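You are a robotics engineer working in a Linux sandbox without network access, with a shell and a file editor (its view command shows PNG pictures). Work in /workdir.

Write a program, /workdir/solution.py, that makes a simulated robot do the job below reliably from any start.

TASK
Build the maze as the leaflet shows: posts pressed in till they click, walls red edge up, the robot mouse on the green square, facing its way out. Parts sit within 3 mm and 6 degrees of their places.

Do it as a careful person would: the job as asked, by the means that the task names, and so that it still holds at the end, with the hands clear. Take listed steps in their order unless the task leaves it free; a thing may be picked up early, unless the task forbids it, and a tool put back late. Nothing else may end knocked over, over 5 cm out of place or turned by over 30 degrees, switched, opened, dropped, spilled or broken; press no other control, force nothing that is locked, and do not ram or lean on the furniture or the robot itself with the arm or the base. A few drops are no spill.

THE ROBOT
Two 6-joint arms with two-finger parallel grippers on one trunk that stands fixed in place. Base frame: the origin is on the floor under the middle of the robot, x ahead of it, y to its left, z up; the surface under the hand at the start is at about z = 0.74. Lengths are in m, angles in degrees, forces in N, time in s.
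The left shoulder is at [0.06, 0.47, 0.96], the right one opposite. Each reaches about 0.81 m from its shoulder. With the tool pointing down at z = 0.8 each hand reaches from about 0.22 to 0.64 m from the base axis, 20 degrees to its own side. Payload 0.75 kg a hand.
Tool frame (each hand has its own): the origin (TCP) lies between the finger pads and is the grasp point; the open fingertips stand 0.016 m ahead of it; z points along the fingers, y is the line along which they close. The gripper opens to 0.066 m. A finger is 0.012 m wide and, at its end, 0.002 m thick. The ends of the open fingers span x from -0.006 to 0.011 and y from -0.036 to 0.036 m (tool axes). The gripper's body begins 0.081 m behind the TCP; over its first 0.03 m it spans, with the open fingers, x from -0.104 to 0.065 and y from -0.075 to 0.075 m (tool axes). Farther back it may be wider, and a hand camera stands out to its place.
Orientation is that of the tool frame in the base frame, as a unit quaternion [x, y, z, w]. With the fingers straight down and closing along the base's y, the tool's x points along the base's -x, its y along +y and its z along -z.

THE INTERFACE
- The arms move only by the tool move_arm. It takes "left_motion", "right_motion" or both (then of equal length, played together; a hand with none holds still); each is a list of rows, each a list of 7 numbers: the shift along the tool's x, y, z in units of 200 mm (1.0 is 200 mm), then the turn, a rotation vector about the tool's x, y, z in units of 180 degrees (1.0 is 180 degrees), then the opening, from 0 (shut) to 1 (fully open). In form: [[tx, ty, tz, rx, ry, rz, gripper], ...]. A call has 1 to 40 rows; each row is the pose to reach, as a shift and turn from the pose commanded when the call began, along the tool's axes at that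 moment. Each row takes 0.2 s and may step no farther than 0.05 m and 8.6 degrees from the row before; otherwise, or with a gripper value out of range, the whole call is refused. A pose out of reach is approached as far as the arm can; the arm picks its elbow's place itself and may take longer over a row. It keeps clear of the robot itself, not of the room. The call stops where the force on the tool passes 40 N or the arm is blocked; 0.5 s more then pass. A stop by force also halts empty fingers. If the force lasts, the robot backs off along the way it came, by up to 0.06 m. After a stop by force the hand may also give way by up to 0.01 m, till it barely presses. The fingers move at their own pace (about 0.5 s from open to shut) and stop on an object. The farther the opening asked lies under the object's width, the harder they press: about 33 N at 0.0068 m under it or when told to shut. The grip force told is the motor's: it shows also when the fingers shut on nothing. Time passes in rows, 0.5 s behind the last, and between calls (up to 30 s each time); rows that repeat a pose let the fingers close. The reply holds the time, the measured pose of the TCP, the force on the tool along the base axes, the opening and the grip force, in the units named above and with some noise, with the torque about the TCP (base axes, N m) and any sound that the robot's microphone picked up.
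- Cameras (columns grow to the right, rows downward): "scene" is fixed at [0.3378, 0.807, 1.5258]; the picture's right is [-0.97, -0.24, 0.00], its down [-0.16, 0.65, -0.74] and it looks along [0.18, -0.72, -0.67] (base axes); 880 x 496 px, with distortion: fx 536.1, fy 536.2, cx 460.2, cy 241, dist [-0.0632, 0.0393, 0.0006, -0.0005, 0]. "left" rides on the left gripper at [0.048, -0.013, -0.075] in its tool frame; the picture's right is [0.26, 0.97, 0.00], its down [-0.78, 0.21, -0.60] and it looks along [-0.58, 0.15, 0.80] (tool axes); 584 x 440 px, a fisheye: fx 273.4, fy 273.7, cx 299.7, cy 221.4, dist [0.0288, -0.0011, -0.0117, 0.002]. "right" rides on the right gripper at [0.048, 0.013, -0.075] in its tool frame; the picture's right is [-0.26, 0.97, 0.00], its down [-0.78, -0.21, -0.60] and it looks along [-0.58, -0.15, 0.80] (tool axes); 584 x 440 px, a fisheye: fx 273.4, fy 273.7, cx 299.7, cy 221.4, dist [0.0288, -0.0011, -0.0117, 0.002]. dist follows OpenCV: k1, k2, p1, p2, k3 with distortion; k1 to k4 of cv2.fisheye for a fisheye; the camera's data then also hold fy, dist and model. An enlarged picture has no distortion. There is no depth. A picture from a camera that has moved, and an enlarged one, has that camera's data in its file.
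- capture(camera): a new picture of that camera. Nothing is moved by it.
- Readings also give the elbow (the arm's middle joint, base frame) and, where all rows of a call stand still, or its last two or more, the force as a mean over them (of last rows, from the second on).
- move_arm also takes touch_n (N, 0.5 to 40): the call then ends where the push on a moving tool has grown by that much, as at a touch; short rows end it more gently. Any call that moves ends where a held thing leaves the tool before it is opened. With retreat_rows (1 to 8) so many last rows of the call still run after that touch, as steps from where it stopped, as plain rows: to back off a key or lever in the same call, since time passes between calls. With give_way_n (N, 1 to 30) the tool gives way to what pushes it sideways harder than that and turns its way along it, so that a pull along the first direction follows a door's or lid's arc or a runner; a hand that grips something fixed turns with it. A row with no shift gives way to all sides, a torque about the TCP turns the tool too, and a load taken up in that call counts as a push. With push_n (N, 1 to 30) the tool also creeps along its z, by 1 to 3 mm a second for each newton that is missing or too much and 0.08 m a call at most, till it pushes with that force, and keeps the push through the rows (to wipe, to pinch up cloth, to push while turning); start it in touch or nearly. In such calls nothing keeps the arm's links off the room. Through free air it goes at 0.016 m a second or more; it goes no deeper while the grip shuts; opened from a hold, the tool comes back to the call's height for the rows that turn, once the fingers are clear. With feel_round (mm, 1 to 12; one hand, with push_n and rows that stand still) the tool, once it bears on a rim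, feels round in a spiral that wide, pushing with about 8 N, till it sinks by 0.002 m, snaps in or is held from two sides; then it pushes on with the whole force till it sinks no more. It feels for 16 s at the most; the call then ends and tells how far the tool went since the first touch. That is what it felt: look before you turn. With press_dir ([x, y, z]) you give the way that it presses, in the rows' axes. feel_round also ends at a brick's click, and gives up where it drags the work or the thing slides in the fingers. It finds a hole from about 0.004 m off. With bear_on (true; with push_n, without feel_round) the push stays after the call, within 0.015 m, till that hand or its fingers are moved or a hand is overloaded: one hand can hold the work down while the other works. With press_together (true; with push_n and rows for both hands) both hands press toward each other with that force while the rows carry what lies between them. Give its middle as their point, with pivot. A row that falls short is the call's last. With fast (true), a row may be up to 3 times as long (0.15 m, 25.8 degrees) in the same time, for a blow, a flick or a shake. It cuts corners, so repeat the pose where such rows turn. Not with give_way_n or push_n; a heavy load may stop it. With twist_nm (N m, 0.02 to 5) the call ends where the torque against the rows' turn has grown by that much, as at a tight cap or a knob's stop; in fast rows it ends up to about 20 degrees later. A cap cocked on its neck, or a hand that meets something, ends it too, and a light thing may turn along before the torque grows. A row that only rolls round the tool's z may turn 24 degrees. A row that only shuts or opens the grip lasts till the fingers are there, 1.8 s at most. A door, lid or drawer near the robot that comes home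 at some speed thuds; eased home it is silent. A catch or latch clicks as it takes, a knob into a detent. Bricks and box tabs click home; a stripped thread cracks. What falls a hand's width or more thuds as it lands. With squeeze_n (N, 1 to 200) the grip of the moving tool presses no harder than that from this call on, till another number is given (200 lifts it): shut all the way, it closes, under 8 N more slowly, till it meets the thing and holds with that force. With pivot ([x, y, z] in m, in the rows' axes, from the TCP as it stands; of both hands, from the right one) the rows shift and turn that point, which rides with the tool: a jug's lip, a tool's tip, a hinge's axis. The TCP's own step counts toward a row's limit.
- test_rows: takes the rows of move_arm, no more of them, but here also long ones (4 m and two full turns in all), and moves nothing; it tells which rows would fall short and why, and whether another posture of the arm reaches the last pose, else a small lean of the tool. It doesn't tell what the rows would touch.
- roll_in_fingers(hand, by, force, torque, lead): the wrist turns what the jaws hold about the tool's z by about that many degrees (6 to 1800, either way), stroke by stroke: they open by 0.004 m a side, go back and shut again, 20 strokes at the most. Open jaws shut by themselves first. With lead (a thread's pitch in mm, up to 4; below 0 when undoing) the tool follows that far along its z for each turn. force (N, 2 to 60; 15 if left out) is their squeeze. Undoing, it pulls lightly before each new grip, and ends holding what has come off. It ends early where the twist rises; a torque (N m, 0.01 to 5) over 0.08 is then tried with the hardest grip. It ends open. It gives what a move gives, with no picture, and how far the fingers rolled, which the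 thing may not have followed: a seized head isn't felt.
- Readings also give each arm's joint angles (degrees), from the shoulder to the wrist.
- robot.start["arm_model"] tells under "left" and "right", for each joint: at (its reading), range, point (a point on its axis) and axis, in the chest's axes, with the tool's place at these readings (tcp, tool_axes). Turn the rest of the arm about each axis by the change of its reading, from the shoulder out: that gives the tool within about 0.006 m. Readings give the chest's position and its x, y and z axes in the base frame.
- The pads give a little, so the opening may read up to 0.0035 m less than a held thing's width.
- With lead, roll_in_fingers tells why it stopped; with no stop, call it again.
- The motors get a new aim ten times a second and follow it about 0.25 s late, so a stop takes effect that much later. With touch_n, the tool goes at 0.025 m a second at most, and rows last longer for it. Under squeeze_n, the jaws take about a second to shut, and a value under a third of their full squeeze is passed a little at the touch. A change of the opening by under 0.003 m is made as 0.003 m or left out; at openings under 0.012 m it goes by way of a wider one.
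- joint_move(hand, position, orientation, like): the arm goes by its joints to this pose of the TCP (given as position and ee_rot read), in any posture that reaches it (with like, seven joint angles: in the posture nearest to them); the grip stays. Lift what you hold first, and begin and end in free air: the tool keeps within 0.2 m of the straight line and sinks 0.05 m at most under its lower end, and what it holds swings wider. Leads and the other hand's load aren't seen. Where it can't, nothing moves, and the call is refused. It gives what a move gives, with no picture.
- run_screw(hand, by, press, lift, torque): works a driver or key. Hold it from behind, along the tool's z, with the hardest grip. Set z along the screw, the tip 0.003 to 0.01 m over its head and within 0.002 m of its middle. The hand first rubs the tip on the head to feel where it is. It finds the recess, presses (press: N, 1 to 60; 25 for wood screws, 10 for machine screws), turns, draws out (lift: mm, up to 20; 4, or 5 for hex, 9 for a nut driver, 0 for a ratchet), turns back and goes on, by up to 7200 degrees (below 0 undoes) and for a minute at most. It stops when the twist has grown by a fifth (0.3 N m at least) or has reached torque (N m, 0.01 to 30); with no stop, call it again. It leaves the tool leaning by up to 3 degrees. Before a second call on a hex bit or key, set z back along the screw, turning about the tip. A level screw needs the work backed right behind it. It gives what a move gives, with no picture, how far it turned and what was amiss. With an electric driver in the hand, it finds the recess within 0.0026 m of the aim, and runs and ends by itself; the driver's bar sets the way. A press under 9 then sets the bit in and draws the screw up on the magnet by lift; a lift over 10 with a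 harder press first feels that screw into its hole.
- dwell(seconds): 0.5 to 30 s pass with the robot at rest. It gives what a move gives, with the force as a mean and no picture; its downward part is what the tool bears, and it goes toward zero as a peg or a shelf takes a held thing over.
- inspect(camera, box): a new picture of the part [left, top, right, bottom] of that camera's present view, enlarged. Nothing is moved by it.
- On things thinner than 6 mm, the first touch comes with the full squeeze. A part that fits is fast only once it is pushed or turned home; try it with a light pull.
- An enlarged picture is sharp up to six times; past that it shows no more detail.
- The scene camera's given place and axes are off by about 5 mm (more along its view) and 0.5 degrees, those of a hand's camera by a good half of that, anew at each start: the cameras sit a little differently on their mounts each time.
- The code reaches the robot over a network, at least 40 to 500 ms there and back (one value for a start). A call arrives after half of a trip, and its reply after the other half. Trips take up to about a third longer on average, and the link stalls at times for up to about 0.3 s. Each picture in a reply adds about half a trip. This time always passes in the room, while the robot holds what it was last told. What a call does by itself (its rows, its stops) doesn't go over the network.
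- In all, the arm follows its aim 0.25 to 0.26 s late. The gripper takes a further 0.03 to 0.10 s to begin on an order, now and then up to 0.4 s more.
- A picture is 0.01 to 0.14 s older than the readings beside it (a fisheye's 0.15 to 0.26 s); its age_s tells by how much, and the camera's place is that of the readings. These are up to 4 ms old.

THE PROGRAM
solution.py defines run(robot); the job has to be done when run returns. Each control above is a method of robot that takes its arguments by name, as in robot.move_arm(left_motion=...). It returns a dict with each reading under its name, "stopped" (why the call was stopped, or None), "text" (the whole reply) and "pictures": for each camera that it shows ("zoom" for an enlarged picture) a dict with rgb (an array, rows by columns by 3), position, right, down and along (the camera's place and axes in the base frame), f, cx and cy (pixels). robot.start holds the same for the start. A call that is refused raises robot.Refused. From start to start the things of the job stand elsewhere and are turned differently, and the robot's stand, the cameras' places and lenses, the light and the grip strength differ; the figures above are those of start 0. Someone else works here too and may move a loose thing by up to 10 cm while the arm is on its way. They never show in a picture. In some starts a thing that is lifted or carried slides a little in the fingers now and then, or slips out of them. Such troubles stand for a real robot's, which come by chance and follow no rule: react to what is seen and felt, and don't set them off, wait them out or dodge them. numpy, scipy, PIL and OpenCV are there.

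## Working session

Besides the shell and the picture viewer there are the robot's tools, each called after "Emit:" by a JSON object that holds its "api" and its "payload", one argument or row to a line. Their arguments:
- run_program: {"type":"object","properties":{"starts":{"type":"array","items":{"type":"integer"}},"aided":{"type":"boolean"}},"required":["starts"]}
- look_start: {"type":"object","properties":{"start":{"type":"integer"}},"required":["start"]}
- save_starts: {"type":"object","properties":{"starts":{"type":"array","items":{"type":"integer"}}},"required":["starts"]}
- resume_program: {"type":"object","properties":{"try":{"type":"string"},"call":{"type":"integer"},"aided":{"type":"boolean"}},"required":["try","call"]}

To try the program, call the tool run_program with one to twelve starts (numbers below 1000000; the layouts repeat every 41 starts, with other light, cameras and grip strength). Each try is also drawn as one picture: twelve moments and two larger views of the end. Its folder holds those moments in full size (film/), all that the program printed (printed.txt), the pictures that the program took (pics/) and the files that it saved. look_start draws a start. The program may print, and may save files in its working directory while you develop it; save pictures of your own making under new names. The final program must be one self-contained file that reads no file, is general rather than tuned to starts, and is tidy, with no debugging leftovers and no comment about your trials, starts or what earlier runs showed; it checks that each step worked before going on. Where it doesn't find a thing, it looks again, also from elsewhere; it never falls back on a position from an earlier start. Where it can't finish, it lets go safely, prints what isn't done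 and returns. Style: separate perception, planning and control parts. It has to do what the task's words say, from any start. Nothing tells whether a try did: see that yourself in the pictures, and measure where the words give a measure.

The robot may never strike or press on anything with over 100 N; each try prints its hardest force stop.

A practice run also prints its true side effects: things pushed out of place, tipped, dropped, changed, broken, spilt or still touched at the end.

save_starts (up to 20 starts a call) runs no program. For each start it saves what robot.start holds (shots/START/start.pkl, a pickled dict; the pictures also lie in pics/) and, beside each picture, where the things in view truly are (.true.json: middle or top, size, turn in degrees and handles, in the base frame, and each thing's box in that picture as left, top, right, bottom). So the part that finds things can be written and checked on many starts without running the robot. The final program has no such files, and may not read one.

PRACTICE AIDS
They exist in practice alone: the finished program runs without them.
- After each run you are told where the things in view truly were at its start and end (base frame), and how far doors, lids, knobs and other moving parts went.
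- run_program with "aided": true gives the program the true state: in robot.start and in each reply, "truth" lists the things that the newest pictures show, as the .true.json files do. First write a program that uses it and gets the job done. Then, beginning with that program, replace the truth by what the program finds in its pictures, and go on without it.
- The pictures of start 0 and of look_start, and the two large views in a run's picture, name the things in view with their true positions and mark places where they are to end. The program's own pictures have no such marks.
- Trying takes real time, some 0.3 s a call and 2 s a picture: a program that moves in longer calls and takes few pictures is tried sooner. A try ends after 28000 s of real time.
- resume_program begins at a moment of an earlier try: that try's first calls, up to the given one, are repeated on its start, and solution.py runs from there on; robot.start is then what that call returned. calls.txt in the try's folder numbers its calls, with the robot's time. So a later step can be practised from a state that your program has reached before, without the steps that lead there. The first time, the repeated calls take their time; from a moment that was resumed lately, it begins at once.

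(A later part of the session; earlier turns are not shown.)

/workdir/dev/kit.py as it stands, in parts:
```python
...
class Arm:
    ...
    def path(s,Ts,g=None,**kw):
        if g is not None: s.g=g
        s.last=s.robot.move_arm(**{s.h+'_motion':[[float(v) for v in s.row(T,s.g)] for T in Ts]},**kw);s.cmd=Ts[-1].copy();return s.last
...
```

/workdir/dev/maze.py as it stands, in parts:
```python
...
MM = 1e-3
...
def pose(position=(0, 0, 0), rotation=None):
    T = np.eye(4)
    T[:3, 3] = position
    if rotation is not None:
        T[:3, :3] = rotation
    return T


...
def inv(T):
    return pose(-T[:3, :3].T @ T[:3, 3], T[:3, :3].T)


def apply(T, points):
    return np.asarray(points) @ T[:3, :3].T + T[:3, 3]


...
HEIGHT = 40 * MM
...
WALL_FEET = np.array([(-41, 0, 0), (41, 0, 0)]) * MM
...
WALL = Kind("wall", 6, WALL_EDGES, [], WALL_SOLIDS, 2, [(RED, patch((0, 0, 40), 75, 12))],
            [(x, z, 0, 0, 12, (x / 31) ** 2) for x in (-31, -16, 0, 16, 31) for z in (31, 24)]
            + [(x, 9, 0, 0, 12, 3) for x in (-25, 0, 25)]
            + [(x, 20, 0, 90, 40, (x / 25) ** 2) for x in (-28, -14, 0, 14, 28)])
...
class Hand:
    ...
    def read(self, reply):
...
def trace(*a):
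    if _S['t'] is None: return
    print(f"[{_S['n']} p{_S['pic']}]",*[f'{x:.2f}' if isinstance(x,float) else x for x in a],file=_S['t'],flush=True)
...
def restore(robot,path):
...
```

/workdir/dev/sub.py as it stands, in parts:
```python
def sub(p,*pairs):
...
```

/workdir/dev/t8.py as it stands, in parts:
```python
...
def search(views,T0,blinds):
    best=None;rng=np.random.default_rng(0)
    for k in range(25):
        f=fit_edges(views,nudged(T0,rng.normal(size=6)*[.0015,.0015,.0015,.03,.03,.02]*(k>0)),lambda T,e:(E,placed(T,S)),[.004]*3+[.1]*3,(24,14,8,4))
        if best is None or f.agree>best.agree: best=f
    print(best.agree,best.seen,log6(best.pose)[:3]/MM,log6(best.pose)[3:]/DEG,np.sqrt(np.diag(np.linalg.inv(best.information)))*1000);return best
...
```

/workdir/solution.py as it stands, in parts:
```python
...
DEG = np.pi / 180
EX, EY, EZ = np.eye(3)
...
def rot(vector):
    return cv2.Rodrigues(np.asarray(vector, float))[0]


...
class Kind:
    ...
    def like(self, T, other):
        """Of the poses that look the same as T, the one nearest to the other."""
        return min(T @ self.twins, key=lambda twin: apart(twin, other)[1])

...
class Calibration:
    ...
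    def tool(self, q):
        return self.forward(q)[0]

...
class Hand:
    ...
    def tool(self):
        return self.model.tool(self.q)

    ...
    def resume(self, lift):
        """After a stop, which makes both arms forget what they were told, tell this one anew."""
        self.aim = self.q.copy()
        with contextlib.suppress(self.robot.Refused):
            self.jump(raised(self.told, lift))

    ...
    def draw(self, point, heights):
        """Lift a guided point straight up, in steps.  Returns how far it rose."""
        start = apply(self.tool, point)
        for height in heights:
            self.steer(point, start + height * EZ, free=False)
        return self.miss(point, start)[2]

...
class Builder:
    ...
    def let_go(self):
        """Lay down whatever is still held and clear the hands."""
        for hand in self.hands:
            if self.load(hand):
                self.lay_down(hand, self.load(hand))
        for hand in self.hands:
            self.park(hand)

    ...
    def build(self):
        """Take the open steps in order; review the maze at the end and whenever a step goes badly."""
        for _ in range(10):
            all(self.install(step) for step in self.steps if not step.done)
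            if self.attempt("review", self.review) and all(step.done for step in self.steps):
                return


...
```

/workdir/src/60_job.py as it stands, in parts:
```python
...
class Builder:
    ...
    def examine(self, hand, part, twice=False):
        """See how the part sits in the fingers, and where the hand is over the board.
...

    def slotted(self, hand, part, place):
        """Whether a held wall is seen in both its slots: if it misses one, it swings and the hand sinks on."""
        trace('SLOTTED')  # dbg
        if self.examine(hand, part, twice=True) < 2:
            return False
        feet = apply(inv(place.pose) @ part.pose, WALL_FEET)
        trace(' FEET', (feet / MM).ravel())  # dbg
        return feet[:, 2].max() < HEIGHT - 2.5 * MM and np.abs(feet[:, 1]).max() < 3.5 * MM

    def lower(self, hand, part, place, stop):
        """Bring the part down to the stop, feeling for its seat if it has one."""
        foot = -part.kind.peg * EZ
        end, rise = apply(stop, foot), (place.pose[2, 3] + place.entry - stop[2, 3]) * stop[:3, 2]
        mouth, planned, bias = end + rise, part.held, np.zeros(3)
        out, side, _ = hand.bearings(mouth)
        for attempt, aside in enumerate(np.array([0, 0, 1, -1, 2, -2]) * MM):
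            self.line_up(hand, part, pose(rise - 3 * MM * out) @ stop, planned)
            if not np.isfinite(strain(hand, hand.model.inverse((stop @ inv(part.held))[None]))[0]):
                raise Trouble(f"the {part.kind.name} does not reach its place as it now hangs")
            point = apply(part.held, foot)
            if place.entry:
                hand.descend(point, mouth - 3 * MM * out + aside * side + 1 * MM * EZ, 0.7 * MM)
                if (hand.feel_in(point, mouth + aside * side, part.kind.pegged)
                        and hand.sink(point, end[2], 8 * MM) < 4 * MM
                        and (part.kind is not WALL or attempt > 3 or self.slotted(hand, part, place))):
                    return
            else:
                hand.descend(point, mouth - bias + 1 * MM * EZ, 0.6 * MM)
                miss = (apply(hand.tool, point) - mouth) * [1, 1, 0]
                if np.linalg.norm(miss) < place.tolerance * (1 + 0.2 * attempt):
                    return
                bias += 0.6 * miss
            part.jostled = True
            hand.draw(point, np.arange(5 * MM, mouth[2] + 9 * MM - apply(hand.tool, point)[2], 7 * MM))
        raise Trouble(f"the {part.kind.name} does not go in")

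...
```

```bash
cd /workdir && sed -n 1,393p src/40_plan.py
```

```text
# ----------------------------------------------------------------------------
# Planning
# ----------------------------------------------------------------------------

RELAY_COST, HANDOVER_COST = 5.0, 9.0
GAP = 7 * MM
HOVER = 40 * MM
SKEWS = (0, 10, -10, 20, -20, 30, -30, 38, -38, 46, -46, 54, -54)


class Shape:
    """The room that a hand takes up, in its tool frame."""

    def __init__(self, side):
        tip, root = box((-2.5, 9), (0, 2.5), (16, 17)), box((-33, 35), (6.5, 28), (-58, -57))
        finger = np.where(np.arange(8)[:, None] % 2, tip.corners, root.corners)
        blocks = [(finger * [1, s, 1], s, (7, 2, 15)) for s in (1, -1)]
        blocks += [(slab(profile, ys), 0, counts) for profile, ys, counts in (
            ([(-22, -104), (-22, -72), (22, -104), (22, -72)], (-75, 75), (3, 9, 2)),
            ([(42, -82), (55, -69), (54, -94), (66, -81)], (-13 * side - 11, -13 * side + 11), (3, 3, 3)),
            ([(-111, -114), (-99, -91), (-50, -146), (-36, -122)], (-24, 24), (6, 4, 3)),
            ([(-35, -230), (-35, -104), (35, -230), (35, -104)], (-40, 40), (3, 3, 5)))]
        skins = [skin(corners, counts) for corners, _, counts in blocks]
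        self.blocks = [(Solid(corners), s) for corners, s, _ in blocks]
        self.points = np.vstack(skins)
        self.sides = np.concatenate([np.full(len(points), block[1]) for points, block in zip(skins, blocks)])
        self.margins = np.clip(0.05 * (PINCH[2] - self.points[:, 2]), 0, 6 * MM)

    def solids(self, tool, opening):
        return [solid.at(tool @ pose(side * opening / 2 * EY)) for solid, side in self.blocks]

    def clearance(self, tools, openings, solids, limit=16 * MM):
        """For each pose of the tool, how far the hand keeps from the solids."""
        spread = np.multiply.outer(np.broadcast_to(openings, len(tools)) / 2, self.sides)
        points = self.points @ tools[:, :3, :3].transpose(0, 2, 1) + tools[:, None, :3, 3]
        points += spread[..., None] * tools[:, None, :3, 1]
        gaps = distances(points.reshape(-1, 3), solids, limit).reshape(len(tools), len(self.points))
        return (gaps - self.margins).min(1)


class Place:
    """Where a part may be put.

    The part meets its seat when it is still entry above T.  Each stop is a
    pose, seen from T, in which it may be let go, with the cost of doing so.
    Where there is no seat, it has to be let go within the tolerance.
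    """

    def __init__(self, T, entry=0.0, stops=(), tolerance=10 * MM):
        self.pose, self.entry, self.tolerance = T, entry, tolerance
        self.stops = stops or [(np.eye(4), 0.0)]


def tilted(height, tilt, pivot):
    """A part raised by some millimetres and tilted by some degrees about a point on its axis."""
    return pose((height + pivot) * MM * EZ, rot(np.array(tilt) * DEG)) @ pose(-pivot * MM * EZ)


def hole(point, kind):
    """A peg slides in by itself once it is in the hole, a round one even if it leans."""
    stops = [(pose(1.5 * MM * EZ), 0.0), (pose(4 * MM * EZ), 1.5)]
    if kind is BEACON:
        stops += [(tilted(5.5, angle * EY, -7), 2 + (angle / 5) ** 2) for angle in (-10, -7, -4, 0, 4, 7, 10)]
    return Place(pose(point), kind.peg, stops)


def slots(T):
    """A wall slides home by itself, so it may be let go early, even a little tilted."""
    stops = [(pose(height * MM * EZ), height / 30) for height in (0, 10, 20, 28)]
    stops += [(tilted(31, angle * EX, 6), 1.5 + (angle / 6) ** 2) for angle in (-12, -10, -7, -4, 4, 7, 10, 12)]
    return Place(T, HEIGHT, stops)


class Options:
    """The cheapest way found so far to use each of a number of grasps."""

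    def __init__(self, count):
        self.costs = np.full(count, np.inf)
        self.tools, self.parts = np.zeros((count, 4, 4)), np.zeros((count, 4, 4))
        self.openings = np.zeros(count)

    def consider(self, hand, solids, own, T, tools, widths, openings, costs):
        """Weigh these poses of the tool, open and shut, for a part at T with its own solids."""
        def cheaper(index, costs):
            return index[costs < self.costs[index]], costs[costs < self.costs[index]]

        index, costs = cheaper(np.arange(len(costs)), costs)
        index, costs = cheaper(index, costs + effort(hand, tools[index], pose(HOVER * EZ) @ tools[index]))
        gaps = np.minimum(hand.shape.clearance(tools[index], openings[index], solids + own),
                          hand.shape.clearance(tools[index], widths[index], solids) + 1 * MM)
        index, costs = cheaper(index, costs + crowding(gaps))
        self.costs[index], self.parts[index] = costs, T
        self.tools[index], self.openings[index] = tools[index], openings[index]

    def shun(self, pinches):
        """Make the grasps dearer that pinch near these points."""
        for pinch in pinches:
            away = np.linalg.norm(self.tools[:, :3] @ np.r_[PINCH, 1] - pinch, axis=1)
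            self.costs += 6 * np.exp(-(away / (10 * MM)) ** 2)


def beyond(excess, scale):
    return (np.maximum(excess, 0) / scale) ** 2


def strain(hand, q):
    """How bad a posture is: near the end of a joint's range, or with a straight wrist."""
    lift, elbow, roll, bend, spin = np.degrees(q[..., 1:]).T
    fine = ((q > hand.low) & (q < hand.high)).all(-1) & (lift < 68.3) & (bend > 18) & (elbow < 150)
    cost = (beyond(lift - 50, 10) + beyond(lift - 64.5, 1) + beyond(40 - bend, 12) + beyond(bend - 105, 10)
            + (roll / 140) ** 4 + (spin / 150) ** 4)
    return np.where(fine, cost, np.inf)


def effort(hand, tools, approaches):
    """The strain of going from each approach to its pose of the tool."""
    if not len(tools):
        return np.zeros(0)
    q, before = hand.model.inverse(tools), hand.model.inverse(approaches)
    smooth = (np.abs(q - before) < 35 * DEG).all(1)
    return np.where(smooth, np.maximum(strain(hand, q), strain(hand, before)), np.inf)


def crowding(gaps):
    return np.where(gaps > 1.5 * MM, beyond(6 * MM - gaps, 2.5 * MM), np.inf)


def sight(tools):
    """A hand's camera sees a thing and its seat best when the hand leans forward a little."""
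    lean = np.degrees(np.arctan2(-tools[:, 2, 0], -tools[:, 2, 2]))
    return beyond(15 - lean, 25) + beyond(lean - 35, 25)


def ways_to_take(hand, kind, T, solids, skews=(0,)):
    """How the hand can pick up a part at T.

    A part that is free turns into the grip, so the hand may come askew: less so
    for a wide grip, which jams, and the heavy mouse turns but does not tip.
    A part that lies is pinched a little above its middle, to keep off the floor.
    """
    options, lying = Options(len(kind.grasps)), abs(T[2, 2]) < 0.8
    own = placed(T, kind.solids)
    turns = [(axis, angle) for angle in skews for axis in range(1 + (angle != 0 and kind is not MOUSE))]
    gaps = (GAP, 4 * MM) if tilt_of(T) > 10 * DEG else (GAP,)
    for (axis, angle), twin, gap in itertools.product(turns, kind.twins, gaps):
        tools = T @ twin @ kind.grasps
        pinches = tools[:, :3, 3] + tools[:, :3, :3] @ PINCH + 2 * MM * lying * EZ
        about = unit(np.cross(tools[:, :3, 1], EZ)) if axis else np.tile(EZ, (len(tools), 1))
        tools[:, :3, :3] = Rotation.from_rotvec(about * angle * DEG).as_matrix() @ tools[:, :3, :3]
        tools[:, :3, 3] = pinches - tools[:, :3, :3] @ PINCH
        slant = abs(np.sin(angle * DEG))
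        openings = np.minimum(kind.widths + 2 * gap + (16 if lying else 36) * MM * slant, FULL_OPENING)
        fine = (tools[:, 2, 2] < -0.3) & (lying * axis * slant * kind.widths < 6 * MM)
        fine &= abs(angle) <= np.interp(kind.widths / MM, (21, 24, 30), (38 if axis else 54, 21, 11))
        costs = np.where(fine, kind.risks + 0.5 * sight(tools) + (1 + kind.risks / 3) * (angle / 11) ** 2, np.inf)
        options.consider(hand, solids, own, T @ twin, tools, kind.widths, openings, costs)
    return options


def ways_to_put(hand, kind, place, solids, grasps, widths):
    """How the hand can put the part down, for each of the grasps."""
    options = Options(len(grasps))
    for (stop, cost), twin in itertools.product(place.stops, kind.twins):
        T = place.pose @ twin @ stop
        tools = T @ grasps
        costs = np.where(tools[:, 2, 2] < -0.3, cost + sight(tools), np.inf)
        options.consider(hand, solids, [], T, tools, widths, widths + 10 * MM, costs)
    return options


class Route:
    """The ways to get a part of some kind to its goal.

    No hand reaches both sides of the table, and few grasps suit both ends of
    a way, so the part may be set down at a relay or handed over in the air.
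    """

    def __init__(self, hands, kind, goal, relays, meetings, solids):
        self.hands, self.kind, self.solids, self.meetings = hands, kind, solids, meetings
        self.places = [goal] + relays
        puts = {hand: np.array([ways_to_put(hand, kind, place, solids, kind.grasps, kind.widths).costs
                                for place in self.places]) for hand in hands}
        takes = {hand: np.array([ways_to_take(hand, kind, place.pose, solids).costs for place in relays])
                 for hand in hands if relays}
        self.onward, self.attempts = np.r_[0, [np.inf] * len(relays)], np.zeros(len(self.places))
        for _ in range(3):
            self.values = {hand: (puts[hand] + self.onward[:, None]).min(0) for hand in hands}
            if relays:
                self.onward[1:] = RELAY_COST + np.min([takes[hand] + self.values[hand] for hand in hands], axis=(0, 2))

    def pick(self, choices):
        """The best of the choices, each a hand and its options: its cost, its number and the grasp's."""
        ranks = [(options.costs + self.values[hand], n) for n, (hand, options) in enumerate(choices)]
        best = min((costs.min(), n, costs.argmin()) for costs, n in ranks)
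        if best[0] < 2 * HANDOVER_COST:
            return best
        trials = sorted((cost, n, k) for n, (_, options) in enumerate(choices)
                        for k, cost in enumerate(options.costs) if np.isfinite(cost))
        for depth, count in ((1, 200), (2, 12)):
            for cost, n, k in trials[::max(1, len(trials) // count)]:
                cost += self.handover(choices[n][0], self.kind.grasps[k], self.kind.widths[k], depth, best[0] - cost)[0]
                best = min(best, (cost, n, k))
            if np.isfinite(best[0]):
                break
        return best

    def put(self, hand, grasp, width):
        """The best place for a part that is held: cost, place, the part's pose and the opening.

        Each attempt makes a place dearer, so that a way that fails is not tried for ever.
        """
        ways = [ways_to_put(hand, self.kind, place, self.solids, grasp[None], np.array([width]))
                for place in self.places]
        costs = np.array([way.costs[0] for way in ways]) + self.onward + self.attempts ** 2
        n = costs.argmin()
        self.attempts[n] += 1
        return costs[n], self.places[n], ways[n].parts[0], ways[n].openings[0]

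    def handover(self, giver, grasp, width, depth, limit):
        """The best handover under a limit: cost, the part's pose, the taker's grasp and its width."""
        kind, taker, best = self.kind, giver.other, (np.inf, None, None, None)
        grasps = (kind.twins[:, None] @ kind.grasps).reshape(-1, 4, 4)
        widths = np.tile(kind.widths, len(kind.twins))
        costs = np.tile(kind.risks + (self.values[taker] if depth == 1 else 0), len(kind.twins))
        index = np.flatnonzero((costs + HANDOVER_COST < limit) & (grasps[:, :3, 2] @ grasp[:3, 2] < 0.45))
        if not len(index):
            return best
        held = giver.shape.solids(grasp, width + 2 * GAP)
        costs = costs[index] + crowding(taker.shape.clearance(grasps[index], widths[index] + 2 * GAP, held))
        costs += crowding(taker.shape.clearance(grasps[index], widths[index] + 2 * GAP, kind.solids) + 2 * MM)
        back = pose(-HOVER * EZ)
        poses = self.meetings @ pose(-kind.middle)
        giving = effort(giver, poses @ grasp, poses @ grasp @ back)
        poses, giving = poses[np.isfinite(giving)], giving[np.isfinite(giving)]
        order = costs.argsort()[:np.isfinite(costs).sum()]
        for n in order[:12] if depth == 1 else order[::max(1, len(order) // 25)]:
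            new, cost = grasps[index[n]], costs[n] + HANDOVER_COST
            limit = min(limit, best[0])
            if cost + giving.min(initial=np.inf) >= limit:
                break
            if depth > 1:
                cost += self.handover(taker, new, widths[index[n]], depth - 1, limit - cost)[0]
            totals = cost + giving + effort(taker, poses @ new, poses @ new @ back)
            near = totals.argsort()[:min(30, (totals < limit).sum())]
            for hand, tools in ((giver, poses[near] @ grasp), (taker, poses[near] @ new)):
                totals[near] += crowding(hand.shape.clearance(tools, FULL_OPENING, self.solids, 40 * MM) - 25 * MM)
            if len(near) and totals[near].min() < limit:
                best = (totals[near].min(), poses[near[totals[near].argmin()]], new, widths[index[n]])
        return best


def meeting_poses(points):
    turns = Rotation.random(700, random_state=1).as_matrix()
    return np.array([pose(point, turn) for point in points for turn in turns])


def fingertip_poses(point, leans, rolls):
    """Poses of the tool with the shut fingertips on the point."""
    tools = np.array([tool_pose((0, 0, 0), heading * DEG, lean * DEG, roll * DEG)
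                      for heading in range(-120, 121, 15) for lean in leans for roll in rolls])
    tools[:, :3, 3] = point - tools[:, :3, :3] @ FINGERTIP
    return tools


def touching(hand, tools, solids):
    """The cost of each of these poses for a shut hand."""
    costs = effort(hand, tools, pose(HOVER * EZ) @ tools)
    index = np.flatnonzero(np.isfinite(costs))
    costs[index] += crowding(hand.shape.clearance(pose(5 * MM * EZ) @ tools[index], 0.0, solids))
    return costs


def way_to_press(hands, point, solids):
    """The hand, and its pose with the shut fingertips on the point."""
    tools = fingertip_poses(point, range(10, 61, 5), [0])
    costs = np.array([touching(hand, tools, solids) + sight(tools) for hand in hands])
    n, k = np.unravel_index(costs.argmin(), costs.shape)
    if not np.isfinite(costs[n, k]):
        raise Trouble("no hand can press there")
    return hands[n], tools[k]


def handles(kind, T, outward):
    """Points on a part's top: above its middle, and as far inward as the top stays level."""
    column = apply(T, kind.middle) + np.outer(np.arange(50, -5, -0.5) * MM, EZ)
    top = column[(distances(column, [kind.hull.at(T)], 1 * MM) <= 0).argmax()]
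    spots = top + np.array(list(itertools.product(range(-24, 25, 2), range(-24, 25, 2), [0]))) * MM
    depths = [distances(spots + 3 * MM * aside - 1.5 * MM * EZ, placed(T, kind.solids), 1 * MM)
              for aside in (EX, -EX, EY, -EY)]
    return top, min([top, *spots[np.max(depths, axis=0) <= 0]], key=outward.dot)


def way_to_drag(hands, kind, T, solids):
    """How to drag a part by its top to where it can be picked up: cost, hand, its pose and the shift."""
    nearest = max(hands, key=lambda hand: hand.side * T[1, 3])
    for point in handles(kind, T, nearest.bearings(T[:3, 3])[0]):
        tools = fingertip_poses(point, (0, 10, 20, 30, 40, 45, 50, 55, 60), (-20, 0, 20))
        first = np.array([touching(hand, tools, solids) for hand in hands])
        if first.min() < 12:
            break
    best, usable = (np.inf, None, None, None), np.isfinite(first).any(0)
    if not usable.any():
        return best
    points, tools, first = apply(T, kind.points), tools[usable], first[:, usable]
    standing = [solid for solid in solids if solid.high[2] > 1 * MM]
    room = distances(points, standing, 30 * MM).min()
    for angle in np.arange(0, 360, 20) * DEG:
        costs = first
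        for length in np.arange(10, 81, 10) * MM:
            shift = length * rot(angle * EZ)[0]
            gap = distances(points + shift, standing, 30 * MM).min()
            if gap < min(room, 2 * MM) - 1.5 * MM:
                break
            ends = np.array([touching(hand, pose(shift) @ tools, solids) for hand in hands])
            costs = np.maximum(costs, ends)
            cost = costs.min() + length / (40 * MM) + beyond(10 * MM - gap, 5 * MM)
            if cost < best[0]:
                takes = [ways_to_take(hand, kind, pose(shift) @ T, solids, (0, 20, -20)) for hand in hands]
                cost += min(50 + 3 * ends.min() - length / (10 * MM), *(options.costs.min() for options in takes))
            if cost < best[0]:
                n, k = np.unravel_index(costs.argmin(), costs.shape)
                best = (cost, hands[n], tools[k], shift)
    return best


def way_back(hand, tool, load, solids):
    """The easiest pose for setting a load down, from this one inward as far as there is room."""
    shifts = np.outer(np.arange(0, -61, -10) * MM, hand.bearings(tool[:3, 3])[0])
    tools = np.array([pose(shift) @ tool for shift in shifts])
    gaps = np.minimum(hand.shape.clearance(tools, hand.width + 2 * GAP, solids),
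                      [distances(apply(T, load), solids, 5 * MM).min() for T in tools])
    free = np.logical_and.accumulate(gaps > min(gaps[0], 1.5 * MM) - 0.1 * MM)
    costs = strain(hand, hand.model.inverse(tools)) + 0.3 * np.arange(len(tools))
    return tools[np.where(free, costs, np.inf).argmin()]


def way_to_see(hand, point, distance, solids, eyes):
    """A posture in which the hand's camera looks down on the point, and not from where the eyes were."""
    headings = np.arange(-180, 180, 15) * DEG
    tools = np.array([tool_pose((0, 0, 0), angle, lean * DEG) for angle in headings for lean in range(-10, 51, 10)])
    rays = tools[:, :3, :3] @ rot(-12 * DEG * EY)[:, 2]
    tools[:, :3, 3] = point - distance * rays - tools[:, :3, :3] @ hand.model.mount[:3, 3]
    q = hand.model.inverse(tools)
    costs = np.nan_to_num(strain(hand, q) + 0.3 * np.abs(q - hand.q).sum(1), nan=np.inf, posinf=np.inf)
    costs += 8 * (1 + rays[:, 2]) + crowding(hand.shape.clearance(tools, FULL_OPENING, solids, 30 * MM) - 15 * MM)
    costs += 8 * hidden(point - distance * rays, point + 3 * MM * EZ, solids)
    for eye in eyes:
        costs += 10 * np.exp(-(np.linalg.norm(rays - unit(point - eye), axis=1) / 0.45) ** 2)
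    return q[costs.argmin()] if np.isfinite(costs.min()) else None


def straight_way(hand, start, goal, level):
    """Joint positions that keep the tool on a straight line, but not below a level."""
    def bent(q, point):
        for _ in range(4):
            T, J = hand.model.forward(q)
            A = J[:3, :3]
            q = q + np.r_[np.linalg.solve(A.T @ A + 1e-4 * np.eye(3), A.T @ (point - T[:3, 3])), 0, 0, 0]
        return q

    a, b = hand.model.tool(start), hand.model.tool(goal)
    count = 2 + int(max(apart(a, b)[0] / 0.045, np.abs(goal - start).max() / (12 * DEG)))
    points = np.linspace(a[:3, 3], b[:3, 3], count)
    way = [bent(q, np.r_[x, y, max(z, level)]) for q, (x, y, z) in zip(np.linspace(start, goal, count), points)]
    return way[int(a[2, 3] >= level):count - int(b[2, 3] >= level)] + [goal]


def way_there(hand, goal, solids, load):
    """The lowest way to the goal on which the hand and its load keep clear of everything."""
    best = (-np.inf, None)
    pace = np.array([1.5, 1.5, 2, 4, 4, 6]) * DEG
    for via, level in itertools.product(([], [hand.home]), np.array([0, 60, 80, 95, 110, 130, 160, 200]) * MM):
        stations = [hand.q] + via + [goal]
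        way = [q for a, b in zip(stations, stations[1:]) for q in straight_way(hand, a, b, level)]
        path = [np.linspace(a, b, 2 + int(np.abs((b - a) / pace).max())) for a, b in zip([hand.q] + way, way)]
        tools = np.array([hand.model.tool(q) for q in np.vstack(path)])
        gaps = hand.shape.clearance(tools, hand.opening, solids, 30 * MM)
        if load is not None:
            points = load @ tools[:, :3, :3].transpose(0, 2, 1) + tools[:, None, :3, 3]
            gaps = np.minimum(gaps, distances(points.reshape(-1, 3), solids, 30 * MM).reshape(len(tools), -1).min(1))
        covered = np.r_[0, np.cumsum(np.linalg.norm(np.diff(tools[:, :3, 3], axis=0), axis=1))]
        needed = np.minimum(gaps[0] + 0.2 * covered, gaps[-1] + 0.2 * (covered[-1] - covered)) - 2 * MM
        spare = (gaps - np.minimum(needed, 20 * MM)).min()
        if spare > best[0]:
            best = (spare, way)
        if spare >= 0:
            break
    trace('  way', hand.name, level / MM, len(via), best[0] / MM, len(best[1]))  # dbg
    if best[0] < -8 * MM:
        raise Trouble(f"the {hand.name} hand has no free way")
    return best[1]
```

```bash
cd /workdir && cat > dev/s2.py <<'EOF'
import sys,glob,re,os
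import numpy as np
rows=[]
for d in sorted(glob.glob('runs/0[4-9]*')):
    if not os.path.exists(d+'/trace.txt'): continue
    L=open(d+'/trace.txt').read().split('\n')
    goal=None;last=None
    for i,l in enumerate(L):
        if '== ' in l: goal=None;last=None
        if '== PUT wall goal' in l:
            goal=np.array([float(x) for x in re.search(r'goal \[(.*?)\]',l).group(1).split()])
        if goal is not None and ' sink ' in l:
            last=np.array([float(x) for x in re.search(r'sink \[(.*?)\]',l).group(1).split()])
        if goal is not None and 'release' in l and last is not None:
            nxt=[m for m in L[i:i+14] if ' check ' in m or 'TROUBLE' in m]
            bad=any('not where' in m for m in L[i:i+40])
            rows.append((d,goal,last[:2]-goal[:2],bad));goal=None
from collections import defaultdict
g=defaultdict(list)
for d,goal,dr,bad in rows:
    g[tuple(np.round(goal[:2]/45).astype(int))].append((dr,bad,d,goal[2]))
for k,v in g.items():
    a=np.array([x[0] for x in v])
    print(k,len(v),'mean',a.mean(0).round(1),'sd',a.std(0).round(1),'max',np.abs(a).max(0).round(1),'stops',sorted(set(int(round(x[3])) for x in v)))
    for x in v:
        if x[1] or np.abs(x[0]).max()>3: print('     ',x[2],x[0].round(1),x[3],'BAD' if x[1] else '')
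EOF
python3 dev/s2.py
```

```text
(np.int64(1), np.int64(3)) 57 mean [ 0.8 -0.9] sd [0.8 0.9] max [2.9 2.7] stops [0, 10, 20, 28]
(np.int64(-1), np.int64(1)) 56 mean [0.2 0.6] sd [0.7 0.8] max [1.9 2.7] stops [0, 10, 20]
(np.int64(-2), np.int64(2)) 57 mean [ 0.6 -0.1] sd [0.4 0.3] max [1.4 0.8] stops [0]
      runs/059_start11 [0.3 0.2] 0.0 BAD
(np.int64(2), np.int64(0)) 54 mean [ 0.6 -0.1] sd [0.7 0.6] max [2.1 1.9] stops [31]
      runs/059_start11 [-0.5 -0.6] 31.01 BAD
(np.int64(1), np.int64(-1)) 52 mean [-0.   1.1] sd [0.6 0.7] max [1.4 2.8] stops [31]
(np.int64(0), np.int64(-2)) 53 mean [0.6 0.5] sd [1.1 0.5] max [7.7 3. ] stops [0, 10, 20]
      runs/059_start5 [7.7 3. ] 20.0 BAD
```

```bash
cd /workdir && python3 - <<'EOF'
exec(open('dev/sub.py').read())
sub('src/60_job.py',
 (('    def slotted(self, hand, part, place):', '    def lower(self, hand, part, place, stop):'),
  '''    def astray(self, hand, part, place, stop):
        """Whether a held wall has missed one of its slots: it then swings in the fingers and lets the hand sink on."""
        trace('SLOTTED', (hand.tool @ part.held - stop)[:2, 3] / MM)  # dbg
        if np.linalg.norm((hand.tool @ part.held - stop)[:2, 3]) > 4.5 * MM:
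            return True
        if stop[2, 3] < place.pose[2, 3] + 5 * MM or self.examine(hand, part, twice=True) < 2:
            return False
        feet = apply(inv(place.pose) @ part.pose, WALL_FEET)
        trace(' FEET', (feet / MM).ravel())  # dbg
        return feet[:, 2].max() > HEIGHT - 2.5 * MM or np.abs(feet[:, 1]).max() > 3.5 * MM

'''),
 ('and (part.kind is not WALL or attempt > 3 or self.slotted(hand, part, place))):',
  'and not (part.kind is WALL and attempt < 4 and self.astray(hand, part, place, stop))):'))
EOF
sed -n 345,385p src/60_job.py; cat dev/sub.py; for d in runs/07[5-9]_start34 runs/080_start34; do echo $d; ls $d | head -20 | tr '\n' ' '; head -3 $d/calls.txt; head -5 $d/trace.txt; done; cat dev/hooks.py | head -80
```

```text
            unseen += not seen
        if unseen > 3:
            self.lay_down(hand, part)
        raise Trouble(f"the {part.kind.name} does not hang right in the {hand.name} hand")

    def astray(self, hand, part, place, stop):
        """Whether a held wall has missed one of its slots: it then swings in the fingers and lets the hand sink on."""
        trace('SLOTTED', (hand.tool @ part.held - stop)[:2, 3] / MM)  # dbg
        if np.linalg.norm((hand.tool @ part.held - stop)[:2, 3]) > 4.5 * MM:
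            return True
        if stop[2, 3] < place.pose[2, 3] + 5 * MM or self.examine(hand, part, twice=True) < 2:
            return False
        feet = apply(inv(place.pose) @ part.pose, WALL_FEET)
        trace(' FEET', (feet / MM).ravel())  # dbg
        return feet[:, 2].max() > HEIGHT - 2.5 * MM or np.abs(feet[:, 1]).max() > 3.5 * MM

    def lower(self, hand, part, place, stop):
        """Bring the part down to the stop, feeling for its seat if it has one."""
        foot = -part.kind.peg * EZ
        end, rise = apply(stop, foot), (place.pose[2, 3] + place.entry - stop[2, 3]) * stop[:3, 2]
        mouth, planned, bias = end + rise, part.held, np.zeros(3)
        out, side, _ = hand.bearings(mouth)
        for attempt, aside in enumerate(np.array([0, 0, 1, -1, 2, -2]) * MM):
            self.line_up(hand, part, pose(rise - 3 * MM * out) @ stop, planned)
            if not np.isfinite(strain(hand, hand.model.inverse((stop @ inv(part.held))[None]))[0]):
                raise Trouble(f"the {part.kind.name} does not reach its place as it now hangs")
            point = apply(part.held, foot)
            if place.entry:
                hand.descend(point, mouth - 3 * MM * out + aside * side + 1 * MM * EZ, 0.7 * MM)
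                if (hand.feel_in(point, mouth + aside * side, part.kind.pegged)
                        and hand.sink(point, end[2], 8 * MM) < 4 * MM
                        and not (part.kind is WALL and attempt < 4 and self.astray(hand, part, place, stop))):
                    return
            else:
                hand.descend(point, mouth - bias + 1 * MM * EZ, 0.6 * MM)
                miss = (apply(hand.tool, point) - mouth) * [1, 1, 0]
                if np.linalg.norm(miss) < place.tolerance * (1 + 0.2 * attempt):
                    return
                bias += 0.6 * miss
            part.jostled = True
            hand.draw(point, np.arange(5 * MM, mouth[2] + 9 * MM - apply(hand.tool, point)[2], 7 * MM))
def sub(p,*pairs):
    s=open(p).read()
    for a,b in pairs:
        if isinstance(a,tuple):
            i=s.index(a[0]);j=s.index(a[1],i) if a[1] else len(s);s=s[:i]+b+s[j:]
        else:
            assert s.count(a)==1,(p,a,s.count(a));s=s.replace(a,b)
    open(p,'w').write(s)
runs/075_start34
calls.txt film film.png log.pkl pics printed.txt solution.py state_115.pkl state_138.pkl state_151.pkl state_176.pkl state_189.pkl state_214.pkl state_241.pkl state_256.pkl state_279.pkl state_290.pkl state_315.pkl state_328.pkl state_350.pkl 1 2.1 s joint_move
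2 4.0 s joint_move
3 7.0 s move_arm
[4 p1] first (705, 827)
[4 p1]   way left 0.00 0 4.00 3
[7 p3] cal 1218 1330 [-0.48 -0.58  1.71]
[7 p3]   way left 0.00 0 4.00 4
[10 p5] cal 886 968 [-1.67 -2.14 -0.53]
runs/076_start34
calls.txt film film.png pics printed.txt solution.py 1 2.0 s joint_move
2 4.0 s joint_move
3 7.0 s move_arm
runs/077_start34
calls.txt film film.png pics printed.txt solution.py 1 2.0 s joint_move
2 4.0 s joint_move
3 7.0 s move_arm
runs/078_start34
calls.txt film film.png pics printed.txt solution.py 1 2.0 s joint_move
2 4.0 s joint_move
3 7.0 s move_arm
runs/079_start34
calls.txt film film.png log.pkl pics printed.txt solution.py trace.txt 1 2.0 s joint_move
2 4.0 s joint_move
3 7.0 s move_arm
[2 p1] examine 31 53 slip [ 1.05  1.06  1.88 -0.07  2.03 -1.  ] board 192 227 [-0.61  0.05  1.71] at [90.38 -0.2  31.77] TRUE d [1.6 1.7 5.4] dyaw 0.0 tilt 10/7.1
[2 p1]   way left 0.00 0 3.31 10
[4 p2] both 44 132 moved [ 1.73  0.74 -1.82 -1.45  2.09  0.19] board 190 315 [-0.62 -0.08  0.21] from [-0.23  0.85  0.47] TRUE d [0.2 0.5 7.3] dyaw 0.9 tilt 10/8.7
[4 p2]   way left 0.00 0 3.14 10
runs/080_start34
calls.txt film film.png log.pkl pics printed.txt solution.py state_535.pkl state_548.pkl state_561.pkl state_580.pkl state_597.pkl state_618.pkl state_647.pkl state_670.pkl state_689.pkl state_717.pkl state_736.pkl state_753.pkl state_799.pkl 1 2.0 s joint_move
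2 4.0 s joint_move
3 7.0 s move_arm
[2 p0]   way right 0.00 0 4.00 1
[4 p1] survey [ 90. -10.] True
[4 p1]   recheck beacon 0 0
[4 p1]   recheck mouse 0 0
[4 p1]   way right 0.00 0 4.00 7
import pickle, os, time
np.set_printoptions(suppress=True,precision=2,linewidth=200)
_S={'f':None,'n':0,'pic':0,'t':None,'clock':0}
def trace(*a):
    if _S['t'] is None: return
    print(f"[{_S['n']} p{_S['pic']}]",*[f'{x:.2f}' if isinstance(x,float) else x for x in a],file=_S['t'],flush=True)
def keep(name,obj):
    if _S['f']: pickle.dump(('keep',name,obj),_S['f']);_S['f'].flush()
def vdump(v):
    return dict(pic=v.pic,pose=v.pose,blinds=[b.corners for b in v.blinds])
_vi=View.__init__
def _vi2(s,p): _vi(s,p);s.pic=p.get('n')
View.__init__=_vi2
class Log:
    def __init__(s,robot):
        s.r=robot;s.start=robot.start;s.Refused=robot.Refused;_S['f']=open('log.pkl','wb');_S['t']=open('trace.txt','w');s.put('start',{},robot.start)
    def put(s,name,kw,r):
        d=dict(r)
        for k,v in d.get('pictures',{}).items():
            if name!='start': _S['pic']+=1
            v['n']=_S['pic']
        if 'pictures' in d: d['pictures']={k:{a:b for a,b in v.items() if a!='rgb'} for k,v in d['pictures'].items()}
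        pickle.dump((name,kw,d),_S['f']);_S['f'].flush()
        if 'truth' in r: s.truth=r['truth']
        if name!='start':
            ex=[l for l in r.get('text','').split('\n') if not l.startswith(('clock','left_','right_','chest','left joints','right joints')) and 'times; it has' not in l and l.strip()]
            if name in('capture',): ex=[]
            if ex or r.get('stopped'): trace('TEXT',name,r.get('stopped'),ex)
    def __getattr__(s,name):
        def f(**kw):
            slip=False
            if name=='move_arm' and _S.get('slip') is not None:
                key=list(kw)[0];rows=kw[key]
                if rows[0][6]==0 and len(rows)>=4:
                    k=int(_S['slip']*(len(rows)-1));_S['slip']=None;slip=True
                    rows=(rows+rows[-1:]*3)[:min(k+3,40)];kw={key:[r[:6]+[0.9 if i in(k,k+1) else 0] for i,r in enumerate(rows)]}
            r=getattr(s.r,name)(**kw)
            if slip: r['stopped']='(test) the held thing left the tool'
            _S['n']+=1;s.put(name,kw,r);return r
        return f
def loadlog(d):
    out=[]
    with open(d+'/log.pkl','rb') as f:
        while True:
            try: out.append(pickle.load(f))
            except EOFError: return out
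def picfiles(d):
    import glob
    return [None]+[f for f in sorted(glob.glob(d+'/pics/*.png'),key=lambda f:int(f.split('/')[-1].split('_')[0])) if not f.split('/')[-1].startswith('000_')]
def loadview(d,n,T=None,blinds=()):
    import json
    f=picfiles(d)[n];p=json.load(open(f[:-4]+'.json'));p['rgb']=cv2.imread(f)[:,:,::-1].copy();p['n']=n;v=View(p)
    if T is not None: v.pose=T
    v.blinds=[Solid(b) for b in blinds]
    return v
def stash(name,hands,extra=None):
    out={}
    for h in hands:
        d={k:v for k,v in h.__dict__.items() if k not in('robot','reply','chain','model','friction','lens')}
        m=dict(h.model.__dict__);m.pop('chain');m['sightings']=[(q,f.__dict__) for q,f in m['sightings']]
        out[h.name]=(d,h.chain.__dict__,m,h.friction.__dict__,h.lens.__dict__)
    pickle.dump((out,extra),open(f'/workdir/dev/state_{name}.pkl','wb'));print('stash',name,'at call',_S['n'])
def unstash(name,robot):
    out,extra=pickle.load(open(f'/workdir/dev/state_{name}.pkl','rb'));hs=[]
    def mk(c,d): o=c.__new__(c);o.__dict__.update(d);return o
    for n in('left','right'):
        d,c,m,f,l=out[n];h=mk(Hand,d);h.robot=robot;h.chain=mk(Chain,c);h.friction=mk(Friction,f);h.lens=mk(Lens,l)
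        h.model=mk(Calibration,m);h.model.chain=h.chain;h.model.sightings=[(q,mk(Fit,f)) for q,f in m['sightings']];hs.append(h)
    return hs[0],hs[1],extra

def describe(h,T):
    q=h.model.inverse(T[None])[0]/DEG;z=T[:3,2]
    return f"{h.name[0]} lean {np.degrees(np.arctan2(-T[2,0],-T[2,2])):.0f} hd {np.degrees(np.arctan2(z[1],z[0])):.0f} roll {np.degrees(np.arcsin(T[2,1])):.0f} J2 {q[1]:.0f} J4 {q[3]:.0f} J5 {q[4]:.0f}"
_NAMES={'post':'maze post','wall':'maze wall','beacon':'goal beacon','mouse':'robot mouse'}
def true_gap(robot,kind,T):
    c=[t for t in getattr(robot,'__dict__',{}).get('truth',[]) if t['name']==_NAMES[kind.name]]
    if not c: return ''
    m=apply(T,kind.middle)+[0.56,0,0.752];t=min(c,key=lambda t:np.linalg.norm(t['centre']-m))
    return f"TRUE d {np.round((t['centre']-m)/MM,1)} dyaw {wrap(t['yaw']*DEG+(kind.name=='mouse')*90*DEG-yaw_of(T),2*np.pi/len(kind.twins))/DEG:.1f} tilt {t['tilt']}/{tilt_of(T)/DEG:.1f}"
import io,copyreghead: cannot open 'runs/076_start34/trace.txt' for reading: No such file or directory
head: cannot open 'runs/077_start34/trace.txt' for reading: No such file or directory
head: cannot open 'runs/078_start34/trace.txt' for reading: No such file or directory
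```

```bash
cd /workdir && sed -n 80,140p dev/hooks.py; cat dev/build.py; cat runs/079_start34/trace.txt | head -30; wc -l runs/07[4-9]_start34/calls.txt runs/080_start34/calls.txt; tail -40 runs/079_start34/solution.py
```

```text
import io,copyreg
class _P(pickle.Pickler):
    def persistent_id(s,o):
        if isinstance(o,Log): return ('robot',)
        if isinstance(o,Kind): return ('kind',o.name)
        if isinstance(o,type) and globals().get(o.__name__) is o and o.__module__==Log.__module__: return ('class',o.__name__)
def checkpoint(b,tag):
    n=_S['n']+_S.get('base',0)
    with open(f'state_{n}.pkl','wb') as f: _P(f).dump((n,b))
    trace('CHECKPOINT',tag,n)
def restore(robot,path):
    class U(pickle.Unpickler):
        def persistent_load(s,p):
            if p[0]=='robot': return robot
            if p[0]=='kind': return next(k for k in KINDS if k.name==p[1])
            return globals()[p[1]]
    n,b=U(open(path,'rb')).load();_S['base']=n
    for h in b.hands:
        h.shape=Shape(h.side)
        if not hasattr(h.friction,'offset'): h.friction=Friction(h.chain)
    return b
import sys,glob,re
# build.py final | dev | testfile
src=''.join(open(f).read() for f in sorted(glob.glob('/workdir/src/[0-9]*.py')))
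mode=sys.argv[1]
open('/workdir/dev/maze.py','w').write(src+'\n'+open('/workdir/dev/hooks.py').read())
if mode=='final':
    src=''.join(l for l in src.splitlines(True) if not l.rstrip().endswith('# dbg'))
else:
    src+='\n'+open('/workdir/dev/hooks.py').read()
    if mode!='dev': src+='\n'+open(mode).read()
    src+='\n_run=run\ndef run(robot):\n    _run(Log(robot))\n'
open('/workdir/solution.py','w').write(src)
[2 p1] examine 31 53 slip [ 1.05  1.06  1.88 -0.07  2.03 -1.  ] board 192 227 [-0.61  0.05  1.71] at [90.38 -0.2  31.77] TRUE d [1.6 1.7 5.4] dyaw 0.0 tilt 10/7.1
[2 p1]   way left 0.00 0 3.31 10
[4 p2] both 44 132 moved [ 1.73  0.74 -1.82 -1.45  2.09  0.19] board 190 315 [-0.62 -0.08  0.21] from [-0.23  0.85  0.47] TRUE d [0.2 0.5 7.3] dyaw 0.9 tilt 10/8.7
[4 p2]   way left 0.00 0 3.14 10
   981 runs/074_start34/calls.txt
   720 runs/075_start34/calls.txt
   558 runs/076_start34/calls.txt
   601 runs/077_start34/calls.txt
   670 runs/078_start34/calls.txt
   561 runs/079_start34/calls.txt
  1056 runs/080_start34/calls.txt
  5147 total
_NAMES={'post':'maze post','wall':'maze wall','beacon':'goal beacon','mouse':'robot mouse'}
def true_gap(robot,kind,T):
    c=[t for t in getattr(robot,'__dict__',{}).get('truth',[]) if t['name']==_NAMES[kind.name]]
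    if not c: return ''
    m=apply(T,kind.middle)+[0.56,0,0.752];t=min(c,key=lambda t:np.linalg.norm(t['centre']-m))
    return f"TRUE d {np.round((t['centre']-m)/MM,1)} dyaw {wrap(t['yaw']*DEG+(kind.name=='mouse')*90*DEG-yaw_of(T),2*np.pi/len(kind.twins))/DEG:.1f} tilt {t['tilt']}/{tilt_of(T)/DEG:.1f}"
import io,copyreg
class _P(pickle.Pickler):
    def persistent_id(s,o):
        if isinstance(o,Log): return ('robot',)
        if isinstance(o,Kind): return ('kind',o.name)
        if isinstance(o,type) and globals().get(o.__name__) is o and o.__module__==Log.__module__: return ('class',o.__name__)
def checkpoint(b,tag):
    n=_S['n']+_S.get('base',0)
    with open(f'state_{n}.pkl','wb') as f: _P(f).dump((n,b))
    trace('CHECKPOINT',tag,n)
def restore(robot,path):
    class U(pickle.Unpickler):
        def persistent_load(s,p):
            if p[0]=='robot': return robot
            if p[0]=='kind': return next(k for k in KINDS if k.name==p[1])
            return globals()[p[1]]
    n,b=U(open(path,'rb')).load();_S['base']=n
    for h in b.hands:
        h.shape=Shape(h.side)
        if not hasattr(h.friction,'offset'): h.friction=Friction(h.chain)
    return b

def run(robot):
    b=restore(robot,'/workdir/runs/075_start34/state_535.pkl')
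    for h in b.hands: h.read(robot.start)
    l,r=b.hands;l.resume(0.0)
    step=next(s for s in b.steps if not s.done);part=step.part
    part.held=inv(r.tool)@step.place.pose@pose(31*MM*EZ,rot(-7*DEG*EX))
    part.held=part.kind.like(part.held,restore(robot,'/workdir/runs/075_start34/state_535.pkl').steps[b.steps.index(step)].part.held)
    print('caught',b.caught(r,part,step.place))

_run=run
def run(robot):
    _run(Log(robot))
```

```bash
cd /workdir && tail -8 runs/079_start34/calls.txt; cat runs/079_start34/printed.txt | head; grep -n "CHECKPOINT taken 535" -A75 runs/075_start34/trace.txt | cut -c1-220
```

```text
554 965.0 s move_arm
555 966.1 s move_arm
556 967.2 s joint_move
557 967.5 s inspect
558 974.1 s move_arm
559 974.5 s inspect
560 979.9 s move_arm
561 981.0 s joint_move
caught False
```

```bash
cd /workdir && grep -n "CHECKPOINT" runs/075_start34/trace.txt | tail -12; awk -F'[][ ]' '$2>=530 && $2<=562' runs/075_start34/trace.txt | cut -c1-220
```

```text
559:[516 p101] CHECKPOINT built 516
572:[528 p103] CHECKPOINT taken 528
580:[535 p105] CHECKPOINT recovered 535
628:[581 p112] CHECKPOINT built 581
641:[592 p114] CHECKPOINT taken 592
664:[613 p117] CHECKPOINT built 613
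676:[623 p119] CHECKPOINT taken 623
699:[643 p121] CHECKPOINT built 643
714:[657 p123] CHECKPOINT taken 657
748:[687 p128] CHECKPOINT built 687
761:[699 p130] CHECKPOINT taken 699
773:[708 p132] CHECKPOINT built 708
[530 p104] examine 82 97 slip [-0.42 -0.64  5.02  0.13 -0.59  0.13] board 211 239 [ 0.12 -0.49  0.75] at [89.12 -5.5  54.22] TRUE d [-0.8  2.   0.9] dyaw 3.4 tilt 8/7.3
[530 p104]   way left 0.00 0 4.00 10
[532 p105] both 149 182 moved [-0.05  0.03  0.12  0.08  0.02  0.09] board 212 312 [-0.48  0.22  0.04] from [-0.23  0.85  0.47] TRUE d [0.2 3.  0.8] dyaw 3.4 tilt 8/7.4
[532 p105]   way left 0.00 0 4.00 10
[534 p105] TROUBLE the wall has slid in the fingers
[535 p105] CHECKPOINT recovered 535
[535 p105] == PUT wall goal [90.    0.42 31.01] r lean 57 hd 7 roll 5 J2 65 J4 -57 J5 40 cost 6.44
[535 p105]   way right 0.00 0 2.00 1
[537 p106] examine 84 98 slip [-1.1  -0.36  2.    0.22  0.19 -0.18] board 216 238 [-0.09 -0.37  0.81] at [89.   -7.14 56.45] TRUE d [-3.   2.5  1.6] dyaw 3.4 tilt 5/3.9
[537 p106]   way left 0.00 0 4.00 10
[539 p107] both 134 156 moved [-2.24  3.08  1.03  1.49 -1.43  3.84] board 221 321 [-0.11  0.18  0.07] from [-0.22  0.85  0.48] TRUE d [-0.4  1.   0.6] dyaw -0.4 tilt 5/5.6
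[539 p107]   way left 0.00 0 4.00 10
[541 p107]  twist [-1.41  1.4  -3.44]
[541 p107]   way right 0.00 0 2.00 1
[543 p108] examine 62 74 slip [-0.36 -0.29  0.74  0.22  0.1  -0.31] board 216 245 [-0.11 -0.16  1.05] at [86.75 -8.16 56.16] TRUE d [-1.7  0.4 -0.1] dyaw 0.5 tilt 3/3.5
[543 p108]   way left 0.00 0 0.11 10
[545 p109] both 135 158 moved [-1.32 -0.07 -0.04 -0.76 -0.    0.05] board 215 317 [-0.11 -0.02  0.11] from [-0.22  0.85  0.48] TRUE d [-0.4  0.2 -0.1] dyaw 0.4 tilt 3/2.8
[545 p109]   way left 0.00 0 0.66 10
[547 p109]  twist [1.21 0.05 0.4 ]
[547 p109]    from [-5.57 -3.43 15.14]
[548 p109]    down 6.07 [-3.34  1.82  6.42]
[549 p109]    down 1.54 [-0.81 -0.69  1.95]
[550 p109]    down 0.00 [ 0.93 -1.06  0.02]
[551 p109]    fix [ 0.9  -2.17 -0.2 ]
[552 p109]    fix [ 1.01  0.94 -0.08]
[553 p109]    fix [ 1.51 -1.03 -0.38]
[554 p109]    feel [-2.  0.] [-1.87 -0.78 -0.42] [-9.39 -3.77  3.  ] 2.50
[555 p109]    feel [-1.  0.] [-0.49  0.41 -1.67] [-19.81  -2.89   3.7 ] 2.50
[556 p109]    feel [-0.49  0.41] [ 0.14  0.85 -1.38] [-8.49 -1.04  2.2 ] 2.50
[557 p109]    feel [0.64 0.  ] [ 0.47  0.81 -4.11] [-19.97  -4.05   4.2 ] 2.50
[558 p109]    sink [90.01  1.68  5.92] [-17.2 -20.7   5.4]
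[559 p109]    sink [92.07  4.96 13.93] [-16.  -18.2   8.1]
[560 p109]    sink [93.14  5.33 17.85] [-16.3 -19.8   8. ]
[561 p109]   way right 0.00 0 2.00 2
```

```bash
cd /workdir && sed -n 545,557p runs/074_start34/calls.txt && cat > dev/t90.py <<'EOF'
def run(robot):
    b=restore(robot,'/workdir/runs/075_start34/state_535.pkl')
    for h in b.hands: h.read(robot.start)
    l,r=b.hands;l.resume(0.0)
    step=next(s for s in b.steps if not s.done);part=step.part
    stop=step.place.pose@pose(31*MM*EZ,rot(-7*DEG*EX))
    old=part.held
    part.held=part.kind.like(inv(r.tool)@stop,old)
    stop=r.tool@part.held
    print('astray',b.astray(r,part,step.place,stop))
    part.jostled=True
    point=apply(part.held,np.zeros(3))
    r.draw(point,np.arange(5*MM,HEIGHT+9*MM-apply(r.tool,point)[2],7*MM))
    b.build();b.let_go()
    print([s.name for s in b.steps if not s.done])
EOF
python3 dev/build.py dev/t90.py && python3 -c "import ast;ast.parse(open('solution.py').read())"
```

```text
545 955.5 s move_arm
546 956.5 s move_arm
547 957.6 s move_arm
548 958.6 s move_arm
549 959.7 s move_arm
550 960.8 s move_arm
551 961.8 s move_arm
552 962.9 s move_arm
553 964.0 s move_arm
554 965.0 s move_arm
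555 966.1 s move_arm
556 967.3 s move_arm
557 968.5 s move_arm
```

Emit:
{"api": "resume_program", "payload": {
  "try": "074_start34",
  "call": 555,
  "aided": true
}}

```text
start 34: the program ran to its end; ended at 1308 s after 180 calls; force stops 0; side effects: none; picture: runs/082_start34/film.png
truly, at the start (base frame, m): maze wall middle [0.402, -0.298, 0.76], turned -88.0 degrees; maze wall middle [0.48, -0.303, 0.76], turned -83.0 degrees; maze wall middle [0.549, -0.341, 0.76], turned -91.0 degrees; maze wall middle [0.579, -0.283, 0.76], turned -91.0 degrees; maze wall middle [0.621, -0.311, 0.76], turned -78.0 degrees; maze wall middle [0.702, -0.333, 0.76], turned -93.0 degrees; goal beacon middle [0.645, 0.265, 0.77], turned 90.0 degrees; robot mouse middle [0.681, 0.343, 0.756], turned -77.0 degrees; maze post middle [0.455, 0.325, 0.768], turned -90.0 degrees; maze post middle [0.505, 0.325, 0.768], turned -90.0 degrees; maze post middle [0.555, 0.325, 0.768], turned -90.0 degrees; maze post middle [0.455, 0.275, 0.768], turned -90.0 degrees; maze post middle [0.505, 0.275, 0.768], turned -90.0 degrees; maze post middle [0.555, 0.275, 0.768], turned -90.0 degrees
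truly, at the end (base frame, m): maze wall middle [0.65, 0.0, 0.772], turned 180.0 degrees; maze wall middle [0.47, 0.09, 0.772], turned 0.0 degrees; maze wall middle [0.515, 0.045, 0.772], turned -91.0 degrees; maze wall middle [0.605, 0.135, 0.772], turned -90.0 degrees; maze wall middle [0.605, -0.045, 0.772], turned -90.0 degrees; maze wall middle [0.56, -0.089, 0.772], turned -180.0 degrees; goal beacon middle [0.65, -0.045, 0.77], turned 14.0 degrees; robot mouse middle [0.47, 0.135, 0.768], turned -91.0 degrees; maze post middle [0.515, 0.09, 0.768], turned -1.0 degrees; maze post middle [0.515, 0.0, 0.768], turned -90.0 degrees; maze post middle [0.515, -0.09, 0.768], turned -89.0 degrees; maze post middle [0.605, 0.0, 0.768], turned 178.0 degrees; maze post middle [0.605, 0.09, 0.768], turned 1.0 degrees; maze post middle [0.605, -0.09, 0.768], turned 179.0 degrees
astray True
wall from (2, 2) to (2, 3): the right arm was held up: out of reach
[]
```

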